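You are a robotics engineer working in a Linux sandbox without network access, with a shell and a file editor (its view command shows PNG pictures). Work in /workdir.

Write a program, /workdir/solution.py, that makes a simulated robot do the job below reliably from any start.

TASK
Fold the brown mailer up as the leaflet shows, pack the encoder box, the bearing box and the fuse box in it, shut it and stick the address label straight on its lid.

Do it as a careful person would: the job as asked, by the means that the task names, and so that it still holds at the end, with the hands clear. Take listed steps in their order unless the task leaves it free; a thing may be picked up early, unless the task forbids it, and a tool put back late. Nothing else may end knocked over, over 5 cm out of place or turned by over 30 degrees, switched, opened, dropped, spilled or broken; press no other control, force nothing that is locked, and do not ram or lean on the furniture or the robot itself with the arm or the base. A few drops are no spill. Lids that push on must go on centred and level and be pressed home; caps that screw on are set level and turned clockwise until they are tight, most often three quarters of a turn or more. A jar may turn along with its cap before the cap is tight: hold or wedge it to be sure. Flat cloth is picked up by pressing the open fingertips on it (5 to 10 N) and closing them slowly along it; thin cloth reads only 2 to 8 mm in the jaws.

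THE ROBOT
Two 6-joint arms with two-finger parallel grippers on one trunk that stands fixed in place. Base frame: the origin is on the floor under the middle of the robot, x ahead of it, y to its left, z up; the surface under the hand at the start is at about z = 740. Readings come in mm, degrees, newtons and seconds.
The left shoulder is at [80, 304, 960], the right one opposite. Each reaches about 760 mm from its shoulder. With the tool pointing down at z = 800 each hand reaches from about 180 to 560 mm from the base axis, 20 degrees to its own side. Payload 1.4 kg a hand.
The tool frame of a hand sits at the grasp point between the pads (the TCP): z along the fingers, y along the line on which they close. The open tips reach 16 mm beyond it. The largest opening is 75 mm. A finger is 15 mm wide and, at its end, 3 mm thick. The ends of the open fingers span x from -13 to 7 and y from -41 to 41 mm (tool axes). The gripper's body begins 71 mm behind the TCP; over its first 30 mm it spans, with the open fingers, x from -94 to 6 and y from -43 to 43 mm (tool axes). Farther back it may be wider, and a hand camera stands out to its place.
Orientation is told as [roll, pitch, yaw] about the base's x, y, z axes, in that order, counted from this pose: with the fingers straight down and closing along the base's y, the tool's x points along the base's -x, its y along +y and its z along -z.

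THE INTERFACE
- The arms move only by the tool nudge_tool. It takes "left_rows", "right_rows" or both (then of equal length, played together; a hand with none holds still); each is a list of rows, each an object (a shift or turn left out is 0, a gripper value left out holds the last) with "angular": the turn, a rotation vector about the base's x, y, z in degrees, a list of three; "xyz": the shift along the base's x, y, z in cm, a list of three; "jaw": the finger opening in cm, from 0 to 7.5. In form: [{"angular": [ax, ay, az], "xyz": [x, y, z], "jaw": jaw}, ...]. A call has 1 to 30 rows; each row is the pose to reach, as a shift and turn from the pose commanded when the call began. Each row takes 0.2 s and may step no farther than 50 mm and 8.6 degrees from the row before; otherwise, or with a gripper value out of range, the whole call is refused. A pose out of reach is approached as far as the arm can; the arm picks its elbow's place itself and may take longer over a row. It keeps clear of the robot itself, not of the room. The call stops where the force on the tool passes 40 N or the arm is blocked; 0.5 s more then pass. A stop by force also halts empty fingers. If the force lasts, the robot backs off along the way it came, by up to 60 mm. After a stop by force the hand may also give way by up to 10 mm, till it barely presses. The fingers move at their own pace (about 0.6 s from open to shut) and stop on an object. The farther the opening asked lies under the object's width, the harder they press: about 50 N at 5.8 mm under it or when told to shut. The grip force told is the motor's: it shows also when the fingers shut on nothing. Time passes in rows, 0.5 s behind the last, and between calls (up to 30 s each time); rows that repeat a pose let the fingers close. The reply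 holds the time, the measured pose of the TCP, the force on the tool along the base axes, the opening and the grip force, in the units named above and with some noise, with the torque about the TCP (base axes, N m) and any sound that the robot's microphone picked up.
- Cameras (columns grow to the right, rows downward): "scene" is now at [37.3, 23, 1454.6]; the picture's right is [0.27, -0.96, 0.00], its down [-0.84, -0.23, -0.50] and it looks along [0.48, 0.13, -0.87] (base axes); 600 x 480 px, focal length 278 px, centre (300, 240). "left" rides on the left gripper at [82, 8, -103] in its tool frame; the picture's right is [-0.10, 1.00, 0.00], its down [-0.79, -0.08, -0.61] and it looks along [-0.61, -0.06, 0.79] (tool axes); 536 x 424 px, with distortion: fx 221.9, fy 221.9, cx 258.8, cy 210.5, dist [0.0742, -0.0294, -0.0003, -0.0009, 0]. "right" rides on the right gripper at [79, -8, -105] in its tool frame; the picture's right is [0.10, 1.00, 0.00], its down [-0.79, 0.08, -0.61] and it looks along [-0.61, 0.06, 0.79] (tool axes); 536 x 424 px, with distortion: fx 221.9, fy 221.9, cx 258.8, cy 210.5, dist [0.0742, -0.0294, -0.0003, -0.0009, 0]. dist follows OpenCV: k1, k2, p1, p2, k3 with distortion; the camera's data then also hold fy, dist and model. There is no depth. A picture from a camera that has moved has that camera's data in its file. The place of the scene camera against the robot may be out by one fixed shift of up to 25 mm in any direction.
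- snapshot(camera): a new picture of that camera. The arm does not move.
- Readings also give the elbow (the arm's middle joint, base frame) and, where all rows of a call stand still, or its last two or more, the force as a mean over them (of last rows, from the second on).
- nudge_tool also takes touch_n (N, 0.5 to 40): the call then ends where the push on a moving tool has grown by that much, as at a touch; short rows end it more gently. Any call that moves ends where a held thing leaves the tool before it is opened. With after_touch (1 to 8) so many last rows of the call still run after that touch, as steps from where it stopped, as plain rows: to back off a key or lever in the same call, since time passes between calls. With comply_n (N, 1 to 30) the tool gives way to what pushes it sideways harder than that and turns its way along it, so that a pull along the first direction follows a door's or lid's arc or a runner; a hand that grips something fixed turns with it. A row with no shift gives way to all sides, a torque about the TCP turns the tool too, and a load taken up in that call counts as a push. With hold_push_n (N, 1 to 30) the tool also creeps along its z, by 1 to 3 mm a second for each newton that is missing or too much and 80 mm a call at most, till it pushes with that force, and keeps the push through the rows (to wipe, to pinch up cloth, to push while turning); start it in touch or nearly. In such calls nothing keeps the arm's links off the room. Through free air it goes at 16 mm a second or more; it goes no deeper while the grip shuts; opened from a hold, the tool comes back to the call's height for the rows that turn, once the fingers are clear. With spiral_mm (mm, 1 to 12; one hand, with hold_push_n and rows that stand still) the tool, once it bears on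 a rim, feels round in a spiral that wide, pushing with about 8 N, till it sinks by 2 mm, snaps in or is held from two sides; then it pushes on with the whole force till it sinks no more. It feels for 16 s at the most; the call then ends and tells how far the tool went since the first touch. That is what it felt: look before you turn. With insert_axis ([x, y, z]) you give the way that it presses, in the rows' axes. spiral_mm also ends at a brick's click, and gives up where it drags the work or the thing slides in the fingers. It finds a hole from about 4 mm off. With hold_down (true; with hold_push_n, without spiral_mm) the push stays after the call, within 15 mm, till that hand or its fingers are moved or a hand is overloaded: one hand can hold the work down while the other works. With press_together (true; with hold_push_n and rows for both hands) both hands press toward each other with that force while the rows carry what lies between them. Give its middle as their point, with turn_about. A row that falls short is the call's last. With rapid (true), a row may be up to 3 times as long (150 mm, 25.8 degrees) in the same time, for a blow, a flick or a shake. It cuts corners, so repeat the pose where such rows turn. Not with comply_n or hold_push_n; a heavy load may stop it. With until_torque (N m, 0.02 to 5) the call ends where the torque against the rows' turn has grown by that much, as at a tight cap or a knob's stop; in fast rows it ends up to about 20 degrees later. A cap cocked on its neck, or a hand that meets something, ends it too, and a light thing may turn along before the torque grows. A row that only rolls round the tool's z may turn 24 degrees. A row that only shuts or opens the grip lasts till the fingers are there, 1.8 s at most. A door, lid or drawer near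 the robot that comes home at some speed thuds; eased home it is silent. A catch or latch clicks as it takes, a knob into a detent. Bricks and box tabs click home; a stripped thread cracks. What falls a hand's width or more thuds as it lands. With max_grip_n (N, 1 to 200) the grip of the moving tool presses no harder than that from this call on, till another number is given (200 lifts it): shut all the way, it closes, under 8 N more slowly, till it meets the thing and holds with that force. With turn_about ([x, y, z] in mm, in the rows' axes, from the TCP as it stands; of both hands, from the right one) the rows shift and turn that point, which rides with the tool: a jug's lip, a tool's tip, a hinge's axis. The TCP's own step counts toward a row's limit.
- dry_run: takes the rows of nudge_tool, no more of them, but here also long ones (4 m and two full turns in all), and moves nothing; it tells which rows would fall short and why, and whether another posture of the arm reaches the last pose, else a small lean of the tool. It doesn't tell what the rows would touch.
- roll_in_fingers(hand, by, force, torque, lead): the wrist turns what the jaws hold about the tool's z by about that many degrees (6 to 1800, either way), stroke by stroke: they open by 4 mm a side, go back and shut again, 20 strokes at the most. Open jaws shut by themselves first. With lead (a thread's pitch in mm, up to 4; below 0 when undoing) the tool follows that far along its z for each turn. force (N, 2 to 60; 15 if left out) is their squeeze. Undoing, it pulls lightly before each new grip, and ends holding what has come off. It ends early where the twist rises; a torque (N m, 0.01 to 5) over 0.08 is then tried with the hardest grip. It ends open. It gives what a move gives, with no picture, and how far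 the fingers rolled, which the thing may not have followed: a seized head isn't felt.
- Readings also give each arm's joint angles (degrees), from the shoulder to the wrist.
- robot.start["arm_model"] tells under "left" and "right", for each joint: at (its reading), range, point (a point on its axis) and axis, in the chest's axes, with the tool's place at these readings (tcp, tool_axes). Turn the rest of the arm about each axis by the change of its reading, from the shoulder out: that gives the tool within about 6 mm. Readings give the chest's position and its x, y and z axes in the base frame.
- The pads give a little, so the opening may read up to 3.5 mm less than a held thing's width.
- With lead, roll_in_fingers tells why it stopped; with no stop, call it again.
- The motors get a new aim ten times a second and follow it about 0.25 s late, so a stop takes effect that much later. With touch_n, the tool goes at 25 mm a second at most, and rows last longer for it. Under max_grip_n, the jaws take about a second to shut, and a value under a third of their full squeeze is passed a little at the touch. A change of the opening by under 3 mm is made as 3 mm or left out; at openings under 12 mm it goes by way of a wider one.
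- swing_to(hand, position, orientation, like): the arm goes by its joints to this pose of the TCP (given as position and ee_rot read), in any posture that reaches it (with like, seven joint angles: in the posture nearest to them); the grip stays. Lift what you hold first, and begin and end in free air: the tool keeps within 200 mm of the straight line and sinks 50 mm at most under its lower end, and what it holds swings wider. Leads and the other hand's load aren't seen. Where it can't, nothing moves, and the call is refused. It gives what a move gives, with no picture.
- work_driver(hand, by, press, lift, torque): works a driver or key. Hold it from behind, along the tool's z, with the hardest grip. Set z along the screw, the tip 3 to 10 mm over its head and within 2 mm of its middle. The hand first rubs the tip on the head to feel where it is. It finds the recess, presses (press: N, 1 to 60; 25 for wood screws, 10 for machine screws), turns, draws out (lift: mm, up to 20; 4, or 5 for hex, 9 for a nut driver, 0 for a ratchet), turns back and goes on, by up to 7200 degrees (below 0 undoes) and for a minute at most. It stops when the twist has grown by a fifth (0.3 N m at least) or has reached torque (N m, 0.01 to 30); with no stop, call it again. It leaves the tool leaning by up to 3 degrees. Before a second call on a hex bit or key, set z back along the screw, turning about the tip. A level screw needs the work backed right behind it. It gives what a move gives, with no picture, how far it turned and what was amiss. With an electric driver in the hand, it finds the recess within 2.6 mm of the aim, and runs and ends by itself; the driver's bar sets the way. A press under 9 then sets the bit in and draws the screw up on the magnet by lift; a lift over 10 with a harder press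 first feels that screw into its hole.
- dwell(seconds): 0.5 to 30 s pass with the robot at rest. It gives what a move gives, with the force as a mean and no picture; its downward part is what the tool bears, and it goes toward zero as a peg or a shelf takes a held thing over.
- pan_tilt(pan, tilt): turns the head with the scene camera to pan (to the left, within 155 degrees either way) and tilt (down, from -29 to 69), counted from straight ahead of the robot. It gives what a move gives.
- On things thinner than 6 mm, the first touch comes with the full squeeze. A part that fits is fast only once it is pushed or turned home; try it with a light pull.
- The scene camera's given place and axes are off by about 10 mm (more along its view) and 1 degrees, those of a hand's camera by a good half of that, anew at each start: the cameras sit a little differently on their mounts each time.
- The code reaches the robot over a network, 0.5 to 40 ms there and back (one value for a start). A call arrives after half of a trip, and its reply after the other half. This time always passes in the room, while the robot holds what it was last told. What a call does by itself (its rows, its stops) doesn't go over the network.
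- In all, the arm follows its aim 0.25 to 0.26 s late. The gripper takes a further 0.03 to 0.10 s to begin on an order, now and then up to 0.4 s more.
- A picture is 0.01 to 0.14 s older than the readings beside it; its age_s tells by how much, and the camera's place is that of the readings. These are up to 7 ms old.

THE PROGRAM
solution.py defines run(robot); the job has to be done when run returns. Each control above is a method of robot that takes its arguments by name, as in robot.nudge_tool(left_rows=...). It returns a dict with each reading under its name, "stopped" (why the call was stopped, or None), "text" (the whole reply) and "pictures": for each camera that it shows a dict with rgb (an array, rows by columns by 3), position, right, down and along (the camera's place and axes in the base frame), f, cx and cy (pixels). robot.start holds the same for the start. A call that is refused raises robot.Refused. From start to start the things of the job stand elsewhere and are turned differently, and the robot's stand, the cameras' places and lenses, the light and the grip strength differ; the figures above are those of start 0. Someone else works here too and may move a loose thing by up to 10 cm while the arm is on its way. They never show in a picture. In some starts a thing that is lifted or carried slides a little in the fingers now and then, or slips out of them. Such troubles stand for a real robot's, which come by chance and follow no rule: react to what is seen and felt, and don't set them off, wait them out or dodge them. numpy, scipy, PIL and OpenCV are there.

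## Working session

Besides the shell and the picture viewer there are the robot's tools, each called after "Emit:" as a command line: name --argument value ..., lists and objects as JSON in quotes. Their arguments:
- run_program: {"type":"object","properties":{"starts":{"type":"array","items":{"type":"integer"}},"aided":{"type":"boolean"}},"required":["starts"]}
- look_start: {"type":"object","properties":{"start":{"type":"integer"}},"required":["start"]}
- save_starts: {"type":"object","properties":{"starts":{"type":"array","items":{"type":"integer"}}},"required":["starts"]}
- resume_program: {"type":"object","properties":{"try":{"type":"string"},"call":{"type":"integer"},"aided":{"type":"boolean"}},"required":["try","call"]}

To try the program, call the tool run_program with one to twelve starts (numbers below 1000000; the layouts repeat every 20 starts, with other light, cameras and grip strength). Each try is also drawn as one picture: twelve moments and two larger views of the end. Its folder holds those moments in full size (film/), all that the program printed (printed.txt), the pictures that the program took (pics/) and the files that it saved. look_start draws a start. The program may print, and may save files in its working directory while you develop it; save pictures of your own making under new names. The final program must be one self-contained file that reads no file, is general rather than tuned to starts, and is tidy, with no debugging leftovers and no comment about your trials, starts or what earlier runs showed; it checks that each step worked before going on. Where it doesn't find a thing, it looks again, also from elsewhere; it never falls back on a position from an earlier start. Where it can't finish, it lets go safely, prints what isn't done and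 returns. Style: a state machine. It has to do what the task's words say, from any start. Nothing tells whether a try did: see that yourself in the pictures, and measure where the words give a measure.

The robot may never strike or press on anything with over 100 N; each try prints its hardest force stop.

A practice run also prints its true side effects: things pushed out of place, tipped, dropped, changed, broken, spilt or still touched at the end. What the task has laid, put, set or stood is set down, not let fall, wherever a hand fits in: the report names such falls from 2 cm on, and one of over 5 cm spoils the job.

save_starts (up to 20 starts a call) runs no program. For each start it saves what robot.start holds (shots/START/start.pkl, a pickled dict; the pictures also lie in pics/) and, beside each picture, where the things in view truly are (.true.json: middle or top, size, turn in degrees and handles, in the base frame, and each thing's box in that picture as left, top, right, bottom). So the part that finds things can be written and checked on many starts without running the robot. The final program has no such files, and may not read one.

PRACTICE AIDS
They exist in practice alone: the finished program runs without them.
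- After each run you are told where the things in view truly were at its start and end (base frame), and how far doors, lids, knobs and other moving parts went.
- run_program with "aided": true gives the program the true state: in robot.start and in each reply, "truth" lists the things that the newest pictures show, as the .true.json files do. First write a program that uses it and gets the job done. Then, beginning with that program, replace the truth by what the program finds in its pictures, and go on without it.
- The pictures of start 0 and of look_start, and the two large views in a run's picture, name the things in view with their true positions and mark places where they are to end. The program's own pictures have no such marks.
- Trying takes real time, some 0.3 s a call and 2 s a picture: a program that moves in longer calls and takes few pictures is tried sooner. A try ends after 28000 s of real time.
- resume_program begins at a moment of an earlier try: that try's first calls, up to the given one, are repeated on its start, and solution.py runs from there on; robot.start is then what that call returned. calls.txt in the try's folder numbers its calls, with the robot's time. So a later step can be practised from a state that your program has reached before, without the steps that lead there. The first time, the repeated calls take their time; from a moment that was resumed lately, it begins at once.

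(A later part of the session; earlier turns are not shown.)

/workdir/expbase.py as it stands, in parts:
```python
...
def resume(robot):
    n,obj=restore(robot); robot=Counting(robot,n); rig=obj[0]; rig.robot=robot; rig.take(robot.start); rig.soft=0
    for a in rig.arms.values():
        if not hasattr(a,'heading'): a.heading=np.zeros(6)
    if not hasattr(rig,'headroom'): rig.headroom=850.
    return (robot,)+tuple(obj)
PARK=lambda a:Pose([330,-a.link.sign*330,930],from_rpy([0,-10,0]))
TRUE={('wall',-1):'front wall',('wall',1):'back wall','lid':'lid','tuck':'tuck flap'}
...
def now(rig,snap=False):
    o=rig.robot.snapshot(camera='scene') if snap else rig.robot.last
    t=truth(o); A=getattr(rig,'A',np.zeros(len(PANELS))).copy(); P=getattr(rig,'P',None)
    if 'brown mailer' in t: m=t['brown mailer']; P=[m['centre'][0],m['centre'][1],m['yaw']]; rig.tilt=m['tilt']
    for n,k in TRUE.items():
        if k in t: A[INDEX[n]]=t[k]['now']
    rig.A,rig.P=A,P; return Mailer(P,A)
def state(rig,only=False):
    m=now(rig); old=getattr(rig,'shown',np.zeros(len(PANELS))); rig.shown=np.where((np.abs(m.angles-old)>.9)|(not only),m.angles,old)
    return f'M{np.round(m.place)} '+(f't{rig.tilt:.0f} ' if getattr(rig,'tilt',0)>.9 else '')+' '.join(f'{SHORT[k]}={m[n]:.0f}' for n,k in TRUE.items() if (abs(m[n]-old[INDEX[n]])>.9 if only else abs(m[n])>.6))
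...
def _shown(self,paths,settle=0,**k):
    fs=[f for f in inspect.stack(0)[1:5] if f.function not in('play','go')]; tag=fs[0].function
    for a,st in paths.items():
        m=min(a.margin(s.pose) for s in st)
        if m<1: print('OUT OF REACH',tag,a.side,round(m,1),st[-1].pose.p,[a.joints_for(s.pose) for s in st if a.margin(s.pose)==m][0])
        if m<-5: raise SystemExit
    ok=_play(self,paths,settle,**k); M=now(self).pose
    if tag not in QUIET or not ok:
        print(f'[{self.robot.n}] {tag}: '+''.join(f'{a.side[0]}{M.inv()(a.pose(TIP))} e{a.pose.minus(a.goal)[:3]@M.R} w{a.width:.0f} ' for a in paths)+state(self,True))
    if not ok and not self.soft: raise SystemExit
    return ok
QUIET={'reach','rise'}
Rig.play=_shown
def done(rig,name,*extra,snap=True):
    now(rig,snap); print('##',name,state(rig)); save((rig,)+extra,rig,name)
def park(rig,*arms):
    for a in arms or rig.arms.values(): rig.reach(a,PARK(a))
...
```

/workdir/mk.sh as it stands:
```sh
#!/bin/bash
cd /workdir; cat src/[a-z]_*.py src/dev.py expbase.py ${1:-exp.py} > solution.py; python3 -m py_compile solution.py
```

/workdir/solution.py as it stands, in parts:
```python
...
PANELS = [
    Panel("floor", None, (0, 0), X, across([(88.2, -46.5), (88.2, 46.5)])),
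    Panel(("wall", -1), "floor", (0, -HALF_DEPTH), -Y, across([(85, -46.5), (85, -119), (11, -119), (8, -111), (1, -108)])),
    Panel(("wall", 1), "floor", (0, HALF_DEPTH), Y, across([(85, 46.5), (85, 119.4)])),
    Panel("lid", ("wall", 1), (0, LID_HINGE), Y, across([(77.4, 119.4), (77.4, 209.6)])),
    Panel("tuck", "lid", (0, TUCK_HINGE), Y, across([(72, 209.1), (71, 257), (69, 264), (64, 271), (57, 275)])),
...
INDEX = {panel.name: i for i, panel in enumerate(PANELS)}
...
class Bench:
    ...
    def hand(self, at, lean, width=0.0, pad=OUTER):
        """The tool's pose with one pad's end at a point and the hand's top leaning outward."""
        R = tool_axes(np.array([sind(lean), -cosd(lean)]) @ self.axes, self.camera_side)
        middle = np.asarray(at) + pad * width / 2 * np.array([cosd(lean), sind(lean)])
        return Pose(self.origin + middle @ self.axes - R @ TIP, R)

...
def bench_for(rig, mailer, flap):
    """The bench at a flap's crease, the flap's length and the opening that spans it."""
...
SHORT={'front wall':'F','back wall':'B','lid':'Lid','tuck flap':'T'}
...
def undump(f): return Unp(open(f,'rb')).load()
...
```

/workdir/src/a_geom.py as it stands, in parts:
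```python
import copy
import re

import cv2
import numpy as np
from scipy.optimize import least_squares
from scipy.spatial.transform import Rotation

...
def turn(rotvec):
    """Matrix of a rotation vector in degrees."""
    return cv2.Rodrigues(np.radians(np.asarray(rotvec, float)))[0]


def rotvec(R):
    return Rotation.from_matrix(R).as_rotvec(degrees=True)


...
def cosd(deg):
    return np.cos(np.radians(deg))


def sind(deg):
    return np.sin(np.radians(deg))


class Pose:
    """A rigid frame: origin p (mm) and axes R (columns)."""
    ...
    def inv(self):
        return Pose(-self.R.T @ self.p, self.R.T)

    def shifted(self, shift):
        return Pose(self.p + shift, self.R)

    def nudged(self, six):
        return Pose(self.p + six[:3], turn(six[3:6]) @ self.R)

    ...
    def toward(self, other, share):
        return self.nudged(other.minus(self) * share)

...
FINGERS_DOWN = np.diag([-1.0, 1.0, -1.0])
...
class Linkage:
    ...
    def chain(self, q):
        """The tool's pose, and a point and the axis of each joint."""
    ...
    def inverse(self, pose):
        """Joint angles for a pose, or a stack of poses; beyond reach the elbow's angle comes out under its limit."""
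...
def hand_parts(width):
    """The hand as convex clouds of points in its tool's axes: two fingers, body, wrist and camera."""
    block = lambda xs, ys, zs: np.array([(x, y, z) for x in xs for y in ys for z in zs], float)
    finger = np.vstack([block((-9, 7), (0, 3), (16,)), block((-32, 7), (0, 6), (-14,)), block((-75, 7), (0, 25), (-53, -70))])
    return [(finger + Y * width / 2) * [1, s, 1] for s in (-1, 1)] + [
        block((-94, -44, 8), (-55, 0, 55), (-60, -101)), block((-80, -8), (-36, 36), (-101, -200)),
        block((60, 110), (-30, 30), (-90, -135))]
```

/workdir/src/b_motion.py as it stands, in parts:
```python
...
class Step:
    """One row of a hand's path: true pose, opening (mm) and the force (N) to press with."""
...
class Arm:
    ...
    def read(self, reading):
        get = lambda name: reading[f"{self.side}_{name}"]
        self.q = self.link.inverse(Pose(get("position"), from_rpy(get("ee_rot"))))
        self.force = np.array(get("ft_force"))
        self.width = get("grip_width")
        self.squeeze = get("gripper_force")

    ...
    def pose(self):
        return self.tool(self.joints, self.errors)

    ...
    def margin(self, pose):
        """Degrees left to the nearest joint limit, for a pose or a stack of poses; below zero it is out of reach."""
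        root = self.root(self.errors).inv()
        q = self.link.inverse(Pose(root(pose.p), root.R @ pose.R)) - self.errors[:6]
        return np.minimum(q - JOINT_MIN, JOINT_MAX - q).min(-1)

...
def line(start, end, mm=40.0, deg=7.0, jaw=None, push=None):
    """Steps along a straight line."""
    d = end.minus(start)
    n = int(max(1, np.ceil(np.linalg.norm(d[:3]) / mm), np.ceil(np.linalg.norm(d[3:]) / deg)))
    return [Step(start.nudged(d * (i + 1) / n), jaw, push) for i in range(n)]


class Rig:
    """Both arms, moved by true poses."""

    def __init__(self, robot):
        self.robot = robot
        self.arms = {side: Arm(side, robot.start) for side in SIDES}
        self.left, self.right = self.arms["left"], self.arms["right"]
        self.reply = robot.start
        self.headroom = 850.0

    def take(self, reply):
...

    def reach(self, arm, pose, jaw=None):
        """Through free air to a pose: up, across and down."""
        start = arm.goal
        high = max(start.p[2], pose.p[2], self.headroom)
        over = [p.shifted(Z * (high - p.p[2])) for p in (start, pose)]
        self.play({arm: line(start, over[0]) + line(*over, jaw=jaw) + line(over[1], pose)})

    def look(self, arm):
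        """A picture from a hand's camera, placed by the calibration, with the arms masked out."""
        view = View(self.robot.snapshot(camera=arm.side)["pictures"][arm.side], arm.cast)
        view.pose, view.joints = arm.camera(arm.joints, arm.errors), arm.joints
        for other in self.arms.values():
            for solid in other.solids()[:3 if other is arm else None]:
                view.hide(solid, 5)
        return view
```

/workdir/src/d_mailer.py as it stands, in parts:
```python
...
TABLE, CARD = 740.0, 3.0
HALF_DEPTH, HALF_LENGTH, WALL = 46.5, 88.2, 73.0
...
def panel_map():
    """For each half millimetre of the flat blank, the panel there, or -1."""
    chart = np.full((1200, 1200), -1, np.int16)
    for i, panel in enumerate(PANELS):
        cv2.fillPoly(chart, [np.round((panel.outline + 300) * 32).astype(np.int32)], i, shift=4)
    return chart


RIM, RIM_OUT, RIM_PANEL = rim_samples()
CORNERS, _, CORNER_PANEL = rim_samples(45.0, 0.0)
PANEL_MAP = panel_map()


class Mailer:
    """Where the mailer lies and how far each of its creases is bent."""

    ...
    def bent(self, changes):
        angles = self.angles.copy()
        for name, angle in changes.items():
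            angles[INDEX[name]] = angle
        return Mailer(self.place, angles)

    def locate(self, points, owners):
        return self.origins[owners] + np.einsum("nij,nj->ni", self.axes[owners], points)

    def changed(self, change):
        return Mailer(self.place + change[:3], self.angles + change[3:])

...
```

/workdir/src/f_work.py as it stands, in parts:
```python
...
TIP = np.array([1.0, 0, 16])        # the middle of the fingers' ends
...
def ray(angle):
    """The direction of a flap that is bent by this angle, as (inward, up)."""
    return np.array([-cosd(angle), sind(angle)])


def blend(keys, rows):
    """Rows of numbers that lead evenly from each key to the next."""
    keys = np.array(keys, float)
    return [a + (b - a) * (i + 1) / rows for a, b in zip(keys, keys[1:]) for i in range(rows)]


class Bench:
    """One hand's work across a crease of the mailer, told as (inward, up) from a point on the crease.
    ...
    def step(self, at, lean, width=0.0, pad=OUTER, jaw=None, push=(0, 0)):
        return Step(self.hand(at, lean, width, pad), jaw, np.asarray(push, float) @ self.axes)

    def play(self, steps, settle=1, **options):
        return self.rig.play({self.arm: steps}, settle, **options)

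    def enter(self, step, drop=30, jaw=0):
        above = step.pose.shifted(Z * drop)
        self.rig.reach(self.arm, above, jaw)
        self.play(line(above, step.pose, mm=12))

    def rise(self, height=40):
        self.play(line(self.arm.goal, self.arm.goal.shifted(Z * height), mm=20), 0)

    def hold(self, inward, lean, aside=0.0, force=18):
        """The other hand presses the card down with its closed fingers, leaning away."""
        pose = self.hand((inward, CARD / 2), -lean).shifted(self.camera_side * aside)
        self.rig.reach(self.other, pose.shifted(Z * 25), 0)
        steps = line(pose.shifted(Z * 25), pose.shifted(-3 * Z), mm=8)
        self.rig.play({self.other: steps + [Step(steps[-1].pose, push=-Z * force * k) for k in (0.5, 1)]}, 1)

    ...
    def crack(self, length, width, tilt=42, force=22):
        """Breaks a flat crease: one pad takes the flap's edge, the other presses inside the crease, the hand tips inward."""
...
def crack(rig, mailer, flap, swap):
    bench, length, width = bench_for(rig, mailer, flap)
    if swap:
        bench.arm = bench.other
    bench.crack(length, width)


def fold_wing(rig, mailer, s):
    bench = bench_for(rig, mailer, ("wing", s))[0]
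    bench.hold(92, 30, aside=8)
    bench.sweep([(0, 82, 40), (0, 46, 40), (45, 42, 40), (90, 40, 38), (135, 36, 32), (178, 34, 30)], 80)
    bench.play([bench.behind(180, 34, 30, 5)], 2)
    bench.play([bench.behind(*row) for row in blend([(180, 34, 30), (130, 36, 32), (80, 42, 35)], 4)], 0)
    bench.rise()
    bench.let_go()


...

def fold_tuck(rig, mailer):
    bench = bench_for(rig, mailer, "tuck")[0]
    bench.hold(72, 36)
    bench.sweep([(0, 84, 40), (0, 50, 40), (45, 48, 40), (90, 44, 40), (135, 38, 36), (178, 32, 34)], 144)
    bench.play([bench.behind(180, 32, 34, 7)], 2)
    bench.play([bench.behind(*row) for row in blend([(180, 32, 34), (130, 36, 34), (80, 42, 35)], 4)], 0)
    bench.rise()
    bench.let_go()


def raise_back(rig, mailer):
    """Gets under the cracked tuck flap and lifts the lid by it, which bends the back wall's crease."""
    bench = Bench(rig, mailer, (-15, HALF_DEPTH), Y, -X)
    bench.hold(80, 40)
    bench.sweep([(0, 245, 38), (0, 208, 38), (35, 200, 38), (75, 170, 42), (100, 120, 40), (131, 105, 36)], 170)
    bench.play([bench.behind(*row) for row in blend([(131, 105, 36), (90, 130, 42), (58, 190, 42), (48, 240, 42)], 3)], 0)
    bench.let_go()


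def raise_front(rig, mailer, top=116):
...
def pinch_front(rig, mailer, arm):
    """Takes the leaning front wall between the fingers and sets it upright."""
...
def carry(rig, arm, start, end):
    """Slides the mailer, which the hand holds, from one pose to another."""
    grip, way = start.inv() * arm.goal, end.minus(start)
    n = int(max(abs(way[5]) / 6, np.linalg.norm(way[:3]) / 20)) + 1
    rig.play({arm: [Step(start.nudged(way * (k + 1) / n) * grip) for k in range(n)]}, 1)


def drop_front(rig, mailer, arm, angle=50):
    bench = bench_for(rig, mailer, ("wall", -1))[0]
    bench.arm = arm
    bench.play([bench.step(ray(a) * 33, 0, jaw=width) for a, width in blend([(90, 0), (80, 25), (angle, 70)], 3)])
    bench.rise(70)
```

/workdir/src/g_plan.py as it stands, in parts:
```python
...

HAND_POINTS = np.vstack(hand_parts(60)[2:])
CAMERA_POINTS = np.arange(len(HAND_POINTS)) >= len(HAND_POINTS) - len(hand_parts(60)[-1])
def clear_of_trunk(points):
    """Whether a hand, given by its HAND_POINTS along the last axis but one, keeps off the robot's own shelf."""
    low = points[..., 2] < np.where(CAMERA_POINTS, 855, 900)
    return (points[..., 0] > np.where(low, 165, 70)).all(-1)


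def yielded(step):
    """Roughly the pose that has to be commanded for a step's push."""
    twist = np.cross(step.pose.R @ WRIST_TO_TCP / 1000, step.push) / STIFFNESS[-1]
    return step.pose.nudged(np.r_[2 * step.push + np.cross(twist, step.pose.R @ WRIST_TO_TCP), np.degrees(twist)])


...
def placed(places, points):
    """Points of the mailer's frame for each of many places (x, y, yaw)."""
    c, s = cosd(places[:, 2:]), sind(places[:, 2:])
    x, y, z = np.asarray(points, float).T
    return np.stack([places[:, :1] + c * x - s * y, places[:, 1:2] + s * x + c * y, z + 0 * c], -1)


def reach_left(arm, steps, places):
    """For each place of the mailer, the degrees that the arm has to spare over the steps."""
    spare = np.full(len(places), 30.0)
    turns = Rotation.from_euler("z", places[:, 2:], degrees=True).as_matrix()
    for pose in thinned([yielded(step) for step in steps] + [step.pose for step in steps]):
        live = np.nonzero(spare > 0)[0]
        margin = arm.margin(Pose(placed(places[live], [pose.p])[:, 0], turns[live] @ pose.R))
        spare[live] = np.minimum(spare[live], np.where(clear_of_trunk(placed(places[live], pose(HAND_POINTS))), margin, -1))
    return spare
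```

```bash
cd /workdir && python3 - <<'E'
s=open('src/f_work.py').read()
s=s.replace("[(0, 245, 38), (0, 208, 38), (35, 200, 38), (75, 170, 42), (100, 120, 40), (131, 105, 36)]","[(0, 245, 40), (0, 204, 40), (20, 209, 40), (50, 209, 42), (80, 185, 42), (105, 130, 40), (131, 105, 36)]")
s=s.replace("bench.hold(80, 40)","bench.hold(74, 42)")
i=s.index('def fold_wing'); j=s.index('def fold_tuck'); s=s[:i]+s[j:]
s+='''

def side_bench(rig, mailer, s, aside=0.0):
    return Bench(rig, mailer, (s * HALF_LENGTH, aside), s * X, s * Y)


def fold_ear(rig, mailer, s, e):
    """Pokes an ear of the leaning front or back wall inward from behind."""
    arm, ear, wall = rig.left, ("ear", s, e), ("wall", e)
    back = 10 if e > 0 else -25 * s if s < 0 else -10
    R = mailer.pose.R @ turn(-90 * s * Z) @ turn(-44 * X) @ turn(-back * Y) @ turn(36 * Z) @ FINGERS_DOWN

    def behind(angle, gap=0.0, load=1.0):
        load *= np.clip(angle / 15, 0, 1)
        frame = mailer.bent({wall: mailer[wall] + 18 * load * max(cosd(angle), 0), ear: angle}).frame(ear)
        normal = frame.R[:, 2]
        gap += CARD + np.abs(normal @ R[:, :2]) @ [8, 3]
        return Step(Pose(frame([s * 117, e * (HALF_DEPTH + 38), -gap]) - R @ TIP, R), 0, 1.5 * load * normal)

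    outward = mailer.pose.R @ (s * X)
    start = behind(0, 7).pose
    beside = start.shifted(40 * outward + 14 * Z)
    rig.reach(arm, beside, 0)
    rig.play({arm: line(beside, start, mm=15)}, 1)
    rig.play({arm: [behind(angle) for angle in np.linspace(0, 112, 16)[1:]]}, 1)
    off = behind(50, 4, 0).pose
    rig.play({arm: [behind(angle, 0, 0) for angle in (95, 78, 60)] + line(off, off.shifted(45 * outward + 25 * Z), mm=18)})


def curl_side(rig, mailer, s):
    """Raises the side wall by its cracked inner part, then presses just behind its top to break that crease too."""
    bench = side_bench(rig, mailer, s, 5 * s)

    def behind(outer, top, inner, radius, lean, load=0.0):
        angle = outer + top + inner
        normal = ray(angle + 90)
        at = WALL * ray(outer) + 7 * ray(outer + top) + radius * ray(angle) - normal * (1.5 + 3 * abs(sind(angle + lean)))
        return bench.step(np.maximum(at, [-999, 2.5]), lean, jaw=0, push=normal * load * 50 / radius)

    flat = [(0, 0, 0, 90, 42), (0, 0, 0, 60, 42)]
    up = [flat[1], (15, 5, 28, 55, 42), (45, 8, 30, 40, 42), (62, 5, 22, 12, 42), (90, 8, 22, 10, 40)]
    over = [up[-1], (92, 40, 22, 12, 35), (92, 70, 25, 14, 30), (92, 95, 25, 16, 20), (92, 105, 25, 18, 15)]
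    bench.enter(behind(*flat[0]))
    bench.play([behind(*row) for row in blend(flat, 4)] + [behind(*row, 1) for row in blend(up, 5)])
    bench.play([behind(*row, 1) for row in blend(over, 5)])
    bench.play([behind(*row) for row in blend([over[-1], (75, 55, 20, 22, 15), (45, 40, 10, 25, 20)], 4)], 0)


def close_side(rig, mailer, s):
    """Takes the curled wall between the fingers and shuts them till its two halves stand side by side."""
    bench = side_bench(rig, mailer, s)
    at = lambda inward, up, lean, width: bench.step((inward, up), lean, width, jaw=width)
    keys = [(-90, 72, 45, 54), (-58, 62, 45, 54), (-41, 45, 45, 54), (-23, 49, 45, 54), (-21, 43, 27, 56), (-1, 41, 2, 56)]
    bench.play(line(bench.arm.goal, at(-110, 85, 45, 54).pose) + [at(-110, 85, 45, 54)] * 2 + [at(*keys[0])], 0)
    bench.play([at(*row) for row in blend(keys, 4)])
    return seat_tab(bench)


def seat_tab(bench):
    at = lambda up, width, push=0: bench.step((-CARD / 2, up), 0, width, jaw=width, push=(0, -push))
    bench.play([at(up, width) for up, width in ((33, 52), (29, 42), (27, 32), (25, 22), (24, 15))])
    bench.play([at(19, 11, 3), at(15, 11, 6), at(11, 11, 8)], 2)
    bench.play([Step(bench.arm.pose, 30)] * 2)
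    bench.rise(95)
'''
open('src/f_work.py','w').write(s)
E
cat >> expbase.py <<'E'
def tab(rig,s):
    m=now(rig); a=[m[(k,s)] for k in('outer','top','inner')]; p=m.pose.inv()(m.frame(('inner',s))([s*239.4,0,-1.5]))
    return f'ang{np.array(a)} end u{abs(p[0]):.1f} z{p[2]:.1f}'
E
cat > exp.py <<'E'
def main(robot):
    robot,rig,*_=resume(robot); L,R=rig.left,rig.right
    QUIET.update(['let_go','crack','enter'])
    raise_back(rig,now(rig)); park(rig,R); done(rig,'back')
    rig.headroom=940
    raise_front(rig,now(rig)); park(rig,R)
    m=now(rig); rig.headroom=850; pinch_front(rig,m,L); to=Mailer((390,90,-90),m.angles); carry(rig,L,m.pose,to.pose); drop_front(rig,to,L); park(rig,L); done(rig,'turned')
    m=now(rig); side_bench(rig,m,-1).hold(158,25,aside=33)
    for e in(-1,1): fold_ear(rig,now(rig),-1,e)
    done(rig,'ears')
    crack(rig,now(rig),('inner',-1),0); curl_side(rig,now(rig),-1); done(rig,'curled')
    close_side(rig,now(rig),-1); done(rig,'closed')
E
./mk.sh
```

```text
(no output)
```

Emit:
resume_program --try "095_start4" --call 81 --aided true

```text
start 4: the program ran to its end; ended at 177 s after 19 calls; force stops 0; side effects: parcel lid is still touched; picture: runs/099_start4/film.png
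truly, at the start (base frame, mm): brown mailer middle [381.0, 39.0, 741.0], turned -94.0 degrees; encoder box middle [578.0, 373.0, 748.0], turned 28.0 degrees; brown mailer inside top [385.0, 39.0, 743.0], turned -94.0 degrees; bearing box middle [576.0, 457.0, 748.0], turned 180.0 degrees; fuse box middle [517.0, 258.0, 748.0], turned -120.0 degrees; address label middle [377.0, -287.0, 815.0], turned -67.0 degrees; label feeder middle [420.0, -268.0, 777.0], turned -67.0 degrees; brown mailer right inner wall middle [368.0, -165.0, 741.0], turned to -0.0 degrees (shut 90.0, open 0.0); brown mailer right wall top middle [371.0, -126.0, 741.0], turned to -0.0 degrees (shut 90.0, open 0.0); brown mailer right outer wall middle [373.0, -86.0, 741.0], turned to -0.0 degrees (shut 90.0, open 0.0); brown mailer right front ear middle [293.0, -61.0, 741.0], turned to -0.0 degrees (shut 90.0, open 0.0); brown mailer right back ear middle [456.0, -71.0, 741.0], turned to 0.0 degrees (shut 90.0, open 0.0); brown mailer left inner wall middle [394.0, 242.0, 741.0], turned to -0.0 degrees (shut 90.0, open 0.0); brown mailer right lid wing middle [537.0, -74.0, 741.0], turned to 0.0 degrees (shut 90.0, open 0.0)
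truly, at the end (base frame, mm): brown mailer middle [352.0, -42.0, 742.0], turned -5.0 degrees; encoder box middle [578.0, 373.0, 748.0], turned 28.0 degrees; brown mailer inside top [352.0, -38.0, 743.0], turned -5.0 degrees; bearing box middle [576.0, 457.0, 748.0], turned 180.0 degrees; fuse box middle [293.0, 559.0, 748.0], turned -154.0 degrees; address label middle [377.0, -287.0, 815.0], turned -67.0 degrees; brown mailer back wall middle [357.0, 17.0, 776.0], turned to 68.4 degrees (shut 90.0, open 0.0); brown mailer lid middle [360.0, 46.0, 852.0], turned to 1.6 degrees (shut 90.0, open 0.0); brown mailer left back ear middle [253.0, 26.0, 774.0], turned to 0.3 degrees (shut 90.0, open 0.0); brown mailer left lid wing middle [257.0, 55.0, 850.0], turned to 0.2 degrees (shut 90.0, open 0.0); brown mailer right back ear middle [462.0, 7.0, 774.0], turned to 0.5 degrees (shut 90.0, open 0.0); brown mailer right lid wing middle [463.0, 36.0, 850.0], turned to 0.4 degrees (shut 90.0, open 0.0); brown mailer tuck flap middle [362.0, 61.0, 927.0], turned to 21.0 degrees (shut 90.0, open 0.0); brown mailer left outer wall middle [227.0, -31.0, 742.0], turned to -0.0 degrees (shut 90.0, open 0.0); brown mailer right outer wall middle [476.0, -54.0, 742.0], turned to -0.0 degrees (shut 90.0, open 0.0); label feeder middle [420.0, -268.0, 777.0], turned -67.0 degrees
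truly, parts that move: brown mailer right inner wall turns from 90 (shut) to 0 (open) degrees: -0 at the start, -0 to -0 on the way, -0 at the end; brown mailer right wall top turns from 90 (shut) to 0 (open) degrees: -0 at the start, -0 to -0 on the way, -0 at the end; brown mailer right outer wall turns from 90 (shut) to 0 (open) degrees: -0 at the start, -0 to 0.2 on the way, -0 at the end; brown mailer right front ear turns from 90 (shut) to 0 (open) degrees: -0 at the start, -0 to 0.2 on the way, 0.2 at the end; brown mailer right back ear turns from 90 (shut) to 0 (open) degrees: 0 at the start, 0 to 0.5 on the way, 0.5 at the end; brown mailer left inner wall turns from 90 (shut) to 0 (open) degrees: -0 at the start, -0 to -0 on the way, -0 at the end; brown mailer right lid wing turns from 90 (shut) to 0 (open) degrees: 0 at the start, 0 to 0.4 on the way, 0.4 at the end; brown mailer tuck flap turns from 90 (shut) to 0 (open) degrees: 19.3 at the start, 19.3 to 21.6 on the way, 21 at the end
restored /workdir/runs/095_start4/ck_81_cracked.pkl 0.3
[83] hold: r[-20.5 -27.6  -0.9] e[-5.3 -0.1  2. ] w0 M[375.  64.   0.] 
OUT OF REACH reach left -0.4 [361.  365.8 786.3] [-26.3  35.7  78.9  88.7  53.8 -30.6]
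[87] sweep: l[-19.3 -21.2  92.9] e[-4.  -1.8 11.8] w0 M[375.  64.   0.] B=128 Lid=-4 T=20
[88] raise_back: l[-13.3 211.1 173.5] e[ 1.5  0.7 -0.3] w0 M[375.  64.   0.] B=61 Lid=1
## back M[375.  64.   0.] F=17 B=61 Lid=1 T=20
== checkpoint back: call 91 t=155.8
[93] hold: l[-18.7 123.2  -1.3] e[ 0.9 -1.3  1.7] w0 M[388. -53.  11.] B=69 T=21
[96] sweep: r[-15.6  64.9  51.3] e[-1.1  1.8  0.4] w0 M[354. -26.  -5.] Lid=4
[97] raise_front: r[ -4.4 -29.8  45.9] e[-1.   0.4 -0.5] w0 M[351. -29.  -5.] Lid=2
OUT OF REACH reach left -35.8 [ 315.6 -124.8  828.3] [ 55.   76.9 -20.9 100.6  94.5  52.1]
aborted
```

```bash
cd /workdir && python3 - <<'E'
s=open('src/a_geom.py').read()
s=s.replace("from scipy.optimize import least_squares\n","from scipy.sparse.csgraph import dijkstra\nfrom scipy.spatial import ConvexHull\n")
s+='''

@functools.cache
def hand_faces(width):
    """The planes that bound each of the hand's parts."""
    return [np.unique(ConvexHull(part).equations.round(3), axis=0) for part in hand_parts(width)]


def hand_gap(pose, width, points):
    """How far each point lies from the hand, at the least."""
    local = (points - pose.p) @ pose.R
    return np.min([(local @ faces[:, :3].T + faces[:, 3]).max(1) for faces in hand_faces(round(width))], 0)


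def segment_gap(a, b, points):
    along = np.clip((points - a) @ (b - a) / ((b - a) @ (b - a)), 0, 1)
    return np.linalg.norm(points - a - along[:, None] * (b - a), axis=1)


def hand_cloud(width):
    """Points all over the hand."""
    parts = hand_parts(width)
    return np.vstack([((part[:, None] + part) / 2)[np.triu_indices(len(part))] for part in parts])


BULK = np.vstack(hand_parts(60)[2:])
BULK_LEVEL = np.where(np.arange(len(BULK)) >= len(BULK) - len(hand_parts(60)[-1]), 855, 900)


def trunk_gap(bulk):
    """How far a hand, given by its BULK points along the last axis but one, keeps off the robot's own shelf."""
    x, z = bulk[..., 0], bulk[..., 2]
    return np.minimum(np.maximum(x - 165, z - BULK_LEVEL), x - 70).min(-1)
'''
s=s.replace("import copy\n","import copy\nimport functools\n")
open('src/a_geom.py','w').write(s)

s=open('src/b_motion.py').read()
i=s.index('    def reach('); j=s.index('    def look(')
s=s[:i]+'''    def obstacles(self, arm):
        """Points that a hand must keep off, each with a radius."""
        other = self.left if arm is self.right else self.right
        joints = other.link.chain(other.q)[1]
        links = np.vstack([np.linspace(a, b, 6) for a, b in zip(joints[1:4], joints[2:5])])
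        clouds = [(self.mailer.skin(), CARD / 2), (self.clutter, 5), (other.pose(hand_cloud(other.width)), 8), (links, 50)]
        return np.vstack([np.c_[cloud, np.full(len(cloud), radius)] for cloud, radius in clouds])

    def reach(self, arm, pose, jaw=None):
        """Through free air to a pose."""
        ways = Route(arm, arm.goal, pose, arm.width, arm.width if jaw is None else jaw, self.obstacles(arm)).poses
        steps = [line(a, b) + [Step(b)] for a, b in zip(ways, ways[1:])]
        for step in sum(steps[len(steps) > 1:], []):
            step.jaw = jaw
        return self.play({arm: sum(steps, [])})

'''+s[j:]
s=s.replace("        self.headroom = 850.0\n","        self.mailer, self.clutter = None, np.zeros((0, 3))\n")
i=s.index('class Rig:')
s=s[:i]+'''class Route:
    """The shortest way for a hand between two poses that keeps off the obstacles, by way of some trial poses."""

    MARGIN = 20.0

    def __init__(self, arm, start, end, width, end_width, obstacles):
        self.arm, self.obstacles = arm, obstacles
        self.ends = [(pose, w, min(self.gap(pose, w), self.MARGIN)) for pose, w in ((start, width), (end, end_width))]
        nodes = [start, end] + [pose for pose in self.trials(start, end) if self.gap(pose, max(width, end_width)) > 5]
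        places, axes = np.array([n.p for n in nodes]), np.array([n.R for n in nodes])
        angles = np.degrees(np.arccos(np.clip((np.einsum("aij,bij->ab", axes, axes) - 1) / 2, -1, 1)))
        cost = np.hypot(np.linalg.norm(places - places[:, None], axis=-1), 4 * angles) + 30
        known = set()
        while True:
            before, path = dijkstra(cost, indices=0, return_predecessors=True)[1], [1]
            while path[0]:
                path.insert(0, before[path[0]])
            fresh = set(zip(path, path[1:])) - known
            if not fresh or len(known) > 400:
                break
            for a, b in fresh:
                widths = [width] * (a == 0 or end_width == width) + [end_width] * (b == 1 or a != 0)
                cost[a, b] += self.penalty(nodes[a], nodes[b], max(widths))
            known |= fresh
        self.poses = [nodes[i] for i in path]

    def trials(self, start, end):
        chance = np.random.default_rng(0)
        poses = [pose.shifted(way * far) for pose in (start, end) for way in (Z, -pose.R[:, 2]) for far in (45, 100, 170)]
        for _ in range(60):
            pose = start.toward(end, chance.uniform())
            pose.p += chance.normal(0, 90, 3)
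            pose.p[2] = chance.uniform(830, 1030)
            poses.append(pose.nudged(np.r_[0, 0, 0, chance.normal(0, 10, 3)]))
        return poses

    def gap(self, pose, width):
        """The least room around the hand and forearm; a joint near its limit counts as little room."""
        points, radii = self.obstacles[:, :3], self.obstacles[:, 3]
        joints = self.arm.link.chain(self.arm.link.inverse(pose))[1]
        links = np.minimum(segment_gap(joints[2], joints[3], points), segment_gap(joints[3], joints[4], points)) - 38
        lowest = pose(np.vstack(hand_parts(width)))[:, 2].min() - TABLE - CARD
        return min((np.minimum(hand_gap(pose, width, points), links) - radii).min(), lowest,
                   trunk_gap(pose(BULK)) + self.MARGIN, 5 * self.arm.margin(pose) + self.MARGIN)

    def penalty(self, a, b, width):
        for step in line(a, b, 20, 8)[::-1]:
            wanted = min([self.MARGIN] + [room + 0.2 * np.linalg.norm(step.pose.p - pose.p) for pose, _, room in self.ends])
            lack = wanted - 2 - self.gap(step.pose, width)
            if lack > 0:
                return 2000 + 100 * max(lack, *(wanted - self.gap(s.pose, width) for s in line(a, b, 45, 15)))
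        return 0


'''+s[i:]
open('src/b_motion.py','w').write(s)

s=open('src/d_mailer.py').read()
s=s.replace('''PANEL_MAP = panel_map()
''','''PANEL_MAP = panel_map()
GRID = np.argwhere(PANEL_MAP[::36, ::36] >= 0) * 36
SKIN = np.vstack([RIM[::3], np.c_[GRID[:, ::-1] / 2 - 300, np.full(len(GRID), -CARD / 2)]])
SKIN_PANEL = np.r_[RIM_PANEL[::3], PANEL_MAP[tuple(GRID.T)]]
''')
s=s.replace('''    def changed(self, change):''','''    def skin(self):
        """Points all over what stands up from the table."""
        points = self.locate(SKIN, SKIN_PANEL)
        return points[points[:, 2] > TABLE + 2 * CARD]

    def changed(self, change):''')
open('src/d_mailer.py','w').write(s)

s=open('src/g_plan.py').read()
i=s.index('HAND_POINTS = '); j=s.index('def yielded'); s=s[:i]+s[j:]
s=s.replace("clear_of_trunk(placed(places[live], pose(HAND_POINTS)))","trunk_gap(placed(places[live], pose(BULK))) > 0")
open('src/g_plan.py','w').write(s)
s=open('expbase.py').read()
s=s.replace("    if not hasattr(rig,'headroom'): rig.headroom=850.\n","    if not hasattr(rig,'clutter'): rig.clutter=np.zeros((0,3))\n    now(rig)\n")
s=s.replace("rig.A,rig.P=A,P; return Mailer(P,A)","rig.A,rig.P=A,P; rig.mailer=Mailer(P,A); return rig.mailer")
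open('expbase.py','w').write(s)
E
./mk.sh; cat > t6.py <<'E'
from solution import *
import time
def load(f): return undump(f)[-1][0]
rig=load('runs/099_start4/ck_91_back.pkl'); rig.mailer=m=Mailer(rig.P,rig.A); rig.clutter=np.zeros((0,3)); L=rig.left
b=bench_for(rig,m,('wall',-1))[0]; P=b.hand((48,1.5),-18).shifted(Z*25)
t=time.time(); r=Route(L,L.goal,P,0,0,rig.obstacles(L)); print(time.time()-t,r.ends[0][2],r.ends[1][2],len(r.obstacles))
for a,b in zip(r.poses,r.poses[1:]): print(b.p,rotvec(b.R@FINGERS_DOWN.T),r.penalty(a,b,0),min(r.gap(s.pose,0) for s in line(a,b,10)))
E
python3 t6.py
```

```text
Traceback (most recent call last):
  File "/workdir/t6.py", line 6, in <module>
    t=time.time(); r=Route(L,L.goal,P,0,0,rig.obstacles(L)); print(time.time()-t,r.ends[0][2],r.ends[1][2],len(r.obstacles))
                     ~~~~~^^^^^^^^^^^^^^^^^^^^^^^^^^^^^^^^^
  File "/workdir/solution.py", line 333, in __init__
    widths = [width] * (a == 0 or end_width == width) + [end_width] * (b == 1 or a != 0)
             ~~~~~~~~^~~~~~~~~~~~~~~~~~~~~~~~~~~~~~~~
TypeError: can't multiply sequence by non-int of type 'numpy.bool'
```

```bash
cd /workdir && python3 - <<'E'
s=open('src/b_motion.py').read()
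s=s.replace("""                widths = [width] * (a == 0 or end_width == width) + [end_width] * (b == 1 or a != 0)
                cost[a, b] += self.penalty(nodes[a], nodes[b], max(widths))
""","""                cost[a, b] += self.penalty(nodes[a], nodes[b], end_width if a else max(width, end_width * (b == 1)))
""")
s=s.replace("""        steps = [line(a, b) + [Step(b)] for a, b in zip(ways, ways[1:])]
        for step in sum(steps[len(steps) > 1:], []):
            step.jaw = jaw
        return self.play({arm: sum(steps, [])})
""","""        steps = line(*ways[:2]) if len(ways) > 2 else []
        for a, b in list(zip(ways, ways[1:]))[len(ways) > 2:]:
            steps += [Step(a, jaw)] + line(a, b, jaw=jaw)
        return self.play({arm: steps})
""")
open('src/b_motion.py','w').write(s)
E
./mk.sh; python3 t6.py
cat > exp.py <<'E'
def main(robot):
    robot,rig,*_=resume(robot); L,R=rig.left,rig.right
    QUIET.update(['let_go','crack','enter'])
    raise_front(rig,now(rig)); park(rig,R)
    m=now(rig); pinch_front(rig,m,L); to=Mailer((390,90,-90),m.angles); carry(rig,L,m.pose,to.pose); drop_front(rig,to,L); park(rig,L); done(rig,'turned')
    m=now(rig); side_bench(rig,m,-1).hold(158,25,aside=33)
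    for e in(-1,1): fold_ear(rig,now(rig),-1,e)
    done(rig,'ears')
    crack(rig,now(rig),('inner',-1),0); curl_side(rig,now(rig),-1); done(rig,'curled')
    close_side(rig,now(rig),-1); done(rig,'closed')
E
./mk.sh
```

```text
0.7521677017211914 20.0 10.900000000000006 928
[339.6 206.  992.7] [-22.9  10.6  12.3] 0 18.10120434165107
[346.   70.4 953.2] [-18.   0.   0.] 0 18.42586589610061
[346.   70.4 783.2] [-18.   0.   0.] 0 10.900000000000006
```

Emit:
resume_program --try "099_start4" --call 91 --aided true

```text
start 4: the program ran to its end; ended at 266 s after 50 calls; force stops 0; side effects: parcel is still touched; picture: runs/100_start4/film.png
truly, at the start (base frame, mm): brown mailer middle [381.0, 39.0, 741.0], turned -94.0 degrees; encoder box middle [578.0, 373.0, 748.0], turned 28.0 degrees; brown mailer inside top [385.0, 39.0, 743.0], turned -94.0 degrees; bearing box middle [576.0, 457.0, 748.0], turned 180.0 degrees; fuse box middle [517.0, 258.0, 748.0], turned -120.0 degrees; address label middle [377.0, -287.0, 815.0], turned -67.0 degrees; label feeder middle [420.0, -268.0, 777.0], turned -67.0 degrees; brown mailer right inner wall middle [368.0, -165.0, 741.0], turned to -0.0 degrees (shut 90.0, open 0.0); brown mailer right wall top middle [371.0, -126.0, 741.0], turned to -0.0 degrees (shut 90.0, open 0.0); brown mailer right outer wall middle [373.0, -86.0, 741.0], turned to -0.0 degrees (shut 90.0, open 0.0); brown mailer right front ear middle [293.0, -61.0, 741.0], turned to -0.0 degrees (shut 90.0, open 0.0); brown mailer right back ear middle [456.0, -71.0, 741.0], turned to 0.0 degrees (shut 90.0, open 0.0); brown mailer left inner wall middle [394.0, 242.0, 741.0], turned to -0.0 degrees (shut 90.0, open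 0.0); brown mailer right lid wing middle [537.0, -74.0, 741.0], turned to 0.0 degrees (shut 90.0, open 0.0)
truly, at the end (base frame, mm): brown mailer middle [408.0, 90.0, 741.0], turned -88.0 degrees; encoder box middle [578.0, 373.0, 748.0], turned 28.0 degrees; brown mailer inside top [412.0, 90.0, 743.0], turned -88.0 degrees; bearing box middle [576.0, 457.0, 748.0], turned 180.0 degrees; fuse box middle [293.0, 559.0, 748.0], turned -154.0 degrees; brown mailer right front ear middle [341.0, -18.0, 766.0], turned to 0.2 degrees (shut 90.0, open 0.0); brown mailer right outer wall middle [412.0, -35.0, 742.0], turned to 0.7 degrees (shut 90.0, open 0.0); brown mailer front wall middle [336.0, 87.0, 767.0], turned to 45.7 degrees (shut 90.0, open 0.0); brown mailer right wall top middle [414.0, -75.0, 742.0], turned to -0.0 degrees (shut 90.0, open 0.0); brown mailer left front ear middle [345.0, 184.0, 778.0], turned to 53.7 degrees (shut 90.0, open 0.0); brown mailer right back ear middle [484.0, -13.0, 765.0], turned to -1.4 degrees (shut 90.0, open 0.0); brown mailer left back ear middle [472.0, 197.0, 769.0], turned to 13.1 degrees (shut 90.0, open 0.0); brown mailer left outer wall middle [403.0, 214.0, 742.0], turned to 1.3 degrees (shut 90.0, open 0.0); brown mailer right inner wall middle [415.0, -114.0, 743.0], turned to 0.0 degrees (shut 90.0, open 0.0); brown mailer left lid wing middle [535.0, 198.0, 821.0], turned to -1.3 degrees (shut 90.0, open 0.0); brown mailer back wall middle [481.0, 92.0, 767.0], turned to 44.0 degrees (shut 90.0, open 0.0)
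truly, parts that move: brown mailer right inner wall turns from 90 (shut) to 0 (open) degrees: -0 at the start, -0 to -0 on the way, 0 at the end; brown mailer right wall top turns from 90 (shut) to 0 (open) degrees: -0 at the start, -0 to -0 on the way, -0 at the end; brown mailer right outer wall turns from 90 (shut) to 0 (open) degrees: -0 at the start, -0 to 0.9 on the way, 0.7 at the end; brown mailer right front ear turns from 90 (shut) to 0 (open) degrees: -0 at the start, -0 to 0.2 on the way, 0.2 at the end; brown mailer right back ear turns from 90 (shut) to 0 (open) degrees: 0 at the start, -3.6 to 0.5 on the way, -1.4 at the end; brown mailer left inner wall turns from 90 (shut) to 0 (open) degrees: -0 at the start, -0 to 43.5 on the way, 37.1 at the end; brown mailer right lid wing turns from 90 (shut) to 0 (open) degrees: 0 at the start, 0 to 0.4 on the way, 0.4 at the end; brown mailer tuck flap turns from 90 (shut) to 0 (open) degrees: 19.3 at the start, 19.3 to 21.3 on the way, 19.7 at the end
restored /workdir/runs/099_start4/ck_91_back.pkl 0.3
[93] hold: l[-28.7  -0.2   1.4] e[ 1.3 -1.6  4.4] w0 M[375.  64.   0.] 
[96] sweep: r[-29.8 -31.5  47.3] e[ 0.1 -5.4 -3.4] w0 M[375.  64.   0.] F=107
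[97] raise_front: r[ -30.7 -123.    45.7] e[-0.7 -0.2 -0.8] w0 M[375.  64.   0.] F=53
[103] pinch_front: l[-31.7 -51.5  35.6] e[ 0.3 -1.3 -0.3] w2 M[377.  61.   0.] t3 F=77 B=55
[104] pinch_front: l[-31.1 -47.7  30.8] e[-1.1  0.6 -0.7] w2 M[375.  66.   0.] F=89
[105] carry: l[-30.4 -47.   33.2] e[3.4 6.5 1.7] w2 M[398.  87. -89.] t2 F=86
[106] drop_front: l[-32.4 -88.   21.6] e[-1.3  1.7 -2.2] w70 M[412.  89. -90.] F=53
## turned M[412.  89. -90.] F=53 B=54 T=20
== checkpoint turned: call 109 t=196.1
[111] hold: r[ 69.4 -35.6  -1.3] e[-0.4 -2.5  1.7] w0 M[412.  89. -90.] 
[113] fold_ear: l[-115.5  -83.9   19.9] e[ 1.4 -2.5  0. ] w0 M[412.  89. -90.] 
[114] fold_ear: l[-79.6 -48.3  45.8] e[ 0.  -2.5 -2.7] w0 M[413.  89. -91.] F=46 Lfe=108
[115] fold_ear: l[-157.7  -56.2   64.6] e[-0.6  2.1 -0.3] w0 M[413.  89. -91.] Lfe=54
[117] fold_ear: l[-119.2   81.    17.6] e[-1.2 -0.4 -2.6] w0 M[413.  88. -91.] Lbe=1
[118] fold_ear: l[-93.8  61.   44.4] e[-15.2  16.6  -3. ] w0 M[413.  88. -91.] t1 B=76 Lbe=33 Lw=-3 Rbe=-4
[119] fold_ear: l[-161.4   72.1   62. ] e[-4.3  2.4 -1.3] w0 M[408.  90. -88.] Lbe=14 Lw=-1 Rbe=-2
## ears M[408.  90. -88.] F=46 B=76 T=20 Lfe=54 Lbe=14 Lw=-1 Ro=1 Rbe=-2
== checkpoint ears: call 120 t=219.8
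[131] curl_side: l[-73.   -7.3  86.6] e[11.  -2.1 -2.1] w0 M[408.  90. -88.] B=52 Lo=2 Li=18
[132] curl_side: l[-75.2  -8.6  53.1] e[-11.6  -3.4  -7.1] w0 M[408.  90. -88.] B=44
[133] curl_side: l[-144.    -3.6   81.7] e[-1.4  1.3 -0.6] w0 M[408.  90. -88.] Li=38
## curled M[408.  90. -88.] F=46 B=44 T=20 Lo=2 Li=38 Lfe=54 Lbe=13 Lw=-1 Ro=1 Rbe=-1
== checkpoint curled: call 134 t=253.1
[135] close_side: l[-156.4   -5.3   89.3] e[ 2.7 -5.  -0.3] w54 M[408.  90. -88.] 
[136] close_side: l[-58.2  -3.3  41. ] e[ 2.9 -3.1  0.5] w57 M[408.  90. -88.] 
[137] seat_tab: l[-79.9   0.2  21. ] e[ 2.1  0.3 -1.5] w15 M[408.  90. -88.] 
[138] seat_tab: l[-82.7   0.9  -0.3] e[ 1.5  0.8 -9.8] w11 M[408.  90. -88.] Lo=0
[139] seat_tab: l[-89.8   0.4  -0.5] e[-6.8 -0.4 -0.2] w30 M[408.  90. -88.] Lo=1
## closed M[408.  90. -88.] F=46 B=44 T=20 Lo=1 Li=37 Lfe=54 Lbe=13 Lw=-1 Ro=1 Rbe=-1
== checkpoint closed: call 141 t=265.9
```

```bash
cd /workdir && ls runs/100_start4/film runs/100_start4/pics; cat runs/100_start4/calls.txt | sed -n '110,135p' | tr '\n' ';'
```

```text
runs/100_start4/film:
00_131s.png
01_140s.png
02_156s.png
03_156s.png
04_174s.png
05_184s.png
06_196s.png
07_209s.png
08_233s.png
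09_246s.png
10_266s.png
11_266s.png

runs/100_start4/pics:
120_scene.json
120_scene.png
142_scene.json
142_scene.png
154_scene.json
154_scene.png
170_scene.json
170_scene.png
177_scene.json
177_scene.png
110 199.6 s nudge_tool;111 201.6 s nudge_tool;112 204.4 s nudge_tool;113 205.7 s nudge_tool;114 209.5 s nudge_tool;115 211.3 s nudge_tool;116 212.9 s nudge_tool;117 214.3 s nudge_tool;118 218.1 s nudge_tool;119 219.8 s nudge_tool;120 219.8 s snapshot;121 223.0 s nudge_tool;122 224.3 s nudge_tool;123 226.7 s nudge_tool;124 228.2 s nudge_tool;125 229.9 s nudge_tool;126 233.1 s nudge_tool;127 234.6 s nudge_tool;128 236.3 s nudge_tool;129 239.3 s nudge_tool;130 240.7 s nudge_tool;131 246.2 s nudge_tool;132 251.0 s nudge_tool;133 253.1 s nudge_tool;134 253.2 s snapshot;135 255.1 s nudge_tool;
```

```bash
cd /workdir && cat >> expbase.py <<'E'
_g=np.array([(u,v,-1.5) for u in np.arange(-243,244,5.) for v in np.arange(-119,276,5.)]); _o=PANEL_MAP[((_g[:,1]+300)*2).astype(int),((_g[:,0]+300)*2).astype(int)]
FINE,FINE_PANEL=np.vstack([_g[_o>=0],RIM]),np.r_[_o[_o>=0],RIM_PANEL]
def touching(m,pose,w,lim=2):
    q=pose.inv()(m.locate(FINE,FINE_PANEL)); out=[]
    for nm,h in zip(('f-','f+','body','wrist','cam'),hand_faces(round(w))):
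        d=(q@h[:,:3].T+h[:,3]).max(1)-1.5
        for i in np.unique(FINE_PANEL[d<lim]):
            k=np.nonzero(FINE_PANEL==i)[0]; k=k[d[k].argmin()]
            out.append(f"{nm}:{SHORT[TRUE[PANELS[i].name]] if i else 'floor'}{d[k]:.0f}@{q[k].round().astype(int).tolist()}".replace(' ',''))
    return ' '.join(out)
E
python3 - <<'E'
s=open('/workdir/expbase.py').read()
s=s.replace("+state(self,True))\n","+state(self,True)+(''.join(f' |{a.side[0]} '+touching(self.mailer,a.pose,a.width) for a in self.arms.values()) if TOUCH else ''))\n")
s=s.replace("QUIET={'reach','rise'}","QUIET={'reach','rise'}; TOUCH=[]")
open('/workdir/expbase.py','w').write(s)
E
./mk.sh; cat > t6.py <<'E'
from solution import *
def load(f): return undump(f)[-1][0]
rig=load('runs/100_start4/ck_120_ears.pkl'); m=Mailer(rig.P,rig.A)
for a in rig.arms.values(): print(touching(m,a.pose,0,6))
E
python3 t6.py; python3 vt.py 100 150 155 1 1.5
```

```text
f-:floor-2@[-6,-2,15] f-:F3@[11,-6,14] f+:floor-0@[-6,2,17] f+:F3@[12,-2,16] body:B5@[-98,22,-54] body:Lid4@[-99,29,-57] body:Rbe1@[-97,-23,-57] body:Rw3@[-99,23,-57]
1
```

View /workdir/v/a.png

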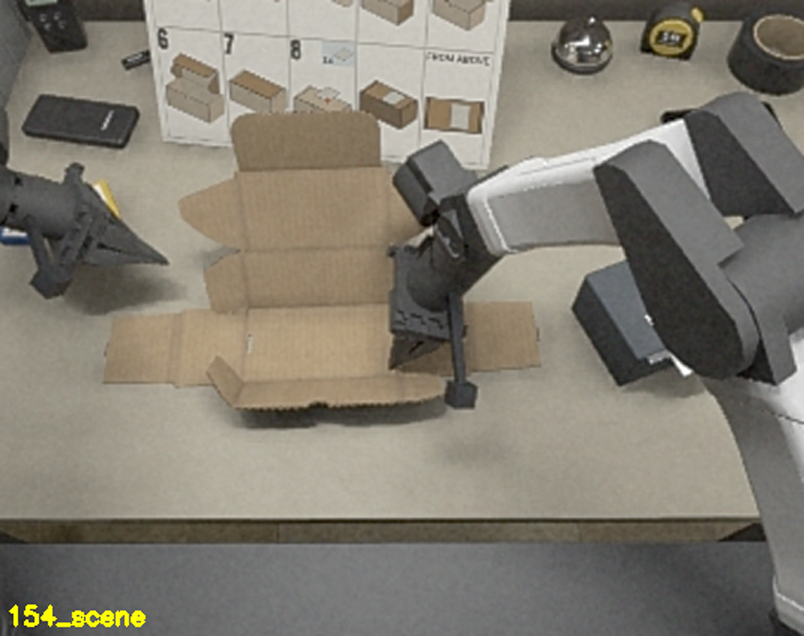

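```bash
cd /workdir && cat > t5.py <<'E'
from solution import *
import itertools
def load(f): return undump(f)[-1][0]
rig=load('runs/097_start4/ck_100_front.pkl'); L=rig.left
def lean_axes(out,back,yaw): return turn(X*-out)@turn(-Y*back)@turn(Z*yaw)@FINGERS_DOWN
for s,place in((-1,(410,90,-90)),(1,(410,90,90))):
  for e in(-1,1):
    m0=Mailer(place).bent({('wall',-1):53,('wall',1):55,'tuck':20})
    ms={(F,psi):m0.bent({('wall',e):F,('ear',s,e):psi}) for F in(55,70,85) for psi in(0,40,80,110)}
    pts={k:m.locate(SKIN,SKIN_PANEL)[(SKIN_PANEL!=INDEX['ear',s,e])] for k,m in ms.items()}; own=SKIN_PANEL[SKIN_PANEL!=INDEX['ear',s,e]]
    res=[]
    for out,back,yaw in itertools.product((35,40,45,50),(-25,-10,0,10,25),(30,45,60,75,90,105)):
        R=lean_axes(out,back,yaw); sc=[]
        for psi in(0,40,80,110):
          for F in((55,) if psi==0 else (70,85)):
            Fr=ms[F,psi].frame(('ear',s,e)); n=Fr.R[:,2]
            half=8*abs(n@R[:,0])+3*abs(n@R[:,1]); P=Pose(Fr([s*115,e*(46.5+38),-3-half-10*(psi==0)])-R@TIP,R)
            mg=L.margin(P); g=hand_gap(P,0,pts[F,psi]); far=(pts[F,psi]-P(TIP))@R[:,2]<-25; i=np.where(far,g,99).argmin()
            low=P(BULK)[:,2].min()-743
            sc.append((round(min(g[i],low,mg*3,trunk_gap(P(BULK)))),psi,F,PANELS[own[i]].name,round(low),round(mg)))
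        res.append((min(x[0] for x in sc),out,back,yaw,min(sc)))
    res.sort(key=lambda r:-r[0]); print(s,e)
    for r in res[:6]: print('  ',r)
E
python3 t5.py | sed 's/np.float64//g'
```

```text
-1 -1
   (26, 35, 10, 30, (26, 110, 85, ('wall', -1), 54, 53))
   (24, 35, 10, 45, (24, 0, 55, ('inner', -1), 24, 40))
   (22, 35, -10, 75, (22, 0, 55, ('inner', -1), 26, 44))
   (22, 35, 0, 75, (22, 0, 55, ('inner', -1), 22, 48))
   (22, 35, 0, 90, (22, 0, 55, ('inner', -1), 28, 38))
   (21, 35, 0, 45, (21, 0, 55, ('inner', -1), 21, 52))
-1 1
   (7, 40, 10, 105, (7, 110, 85, 'tuck', 32, 8))
   (6, 35, 25, 60, (6, 40, 85, ('wing', -1), 31, 47))
   (6, 35, 25, 75, (6, 0, 55, ('inner', -1), 6, 32))
   (4, 40, 25, 45, (4, 110, 85, ('wing', -1), 33, 46))
   (4, 50, 25, 30, (4, 110, 85, ('wing', -1), 25, 41))
   (3, 35, 25, 90, (3, 0, 55, ('inner', -1), 3, 17))
1 -1
   (24, 35, 10, 45, (24, 0, 55, ('inner', 1), 24, 52))
   (22, 35, 0, 90, (22, 0, 55, ('inner', 1), 28, 34))
   (22, 35, 0, 105, (22, 0, 55, ('inner', 1), 22, 19))
   (21, 35, 0, 75, (21, 0, 55, ('inner', 1), 21, 36))
   (20, 35, 0, 30, (20, 110, 85, ('wall', -1), 47, 44))
   (20, 35, 0, 45, (20, 0, 55, ('inner', 1), 20, 31))
1 1
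   (8, 35, 0, 30, (8, 110, 70, ('wing', 1), 52, 51))
   (8, 40, -10, 60, (8, 0, 55, ('inner', 1), 8, 42))
   (8, 40, 10, 30, (8, 110, 70, ('wing', 1), 48, 48))
   (7, 35, -25, 45, (7, 0, 55, ('inner', 1), 7, 20))
   (7, 35, -25, 60, (7, 110, 70, ('ear', 1, -1), 37, 11))
   (7, 40, -10, 75, (7, 110, 85, 'tuck', 32, 36))
```

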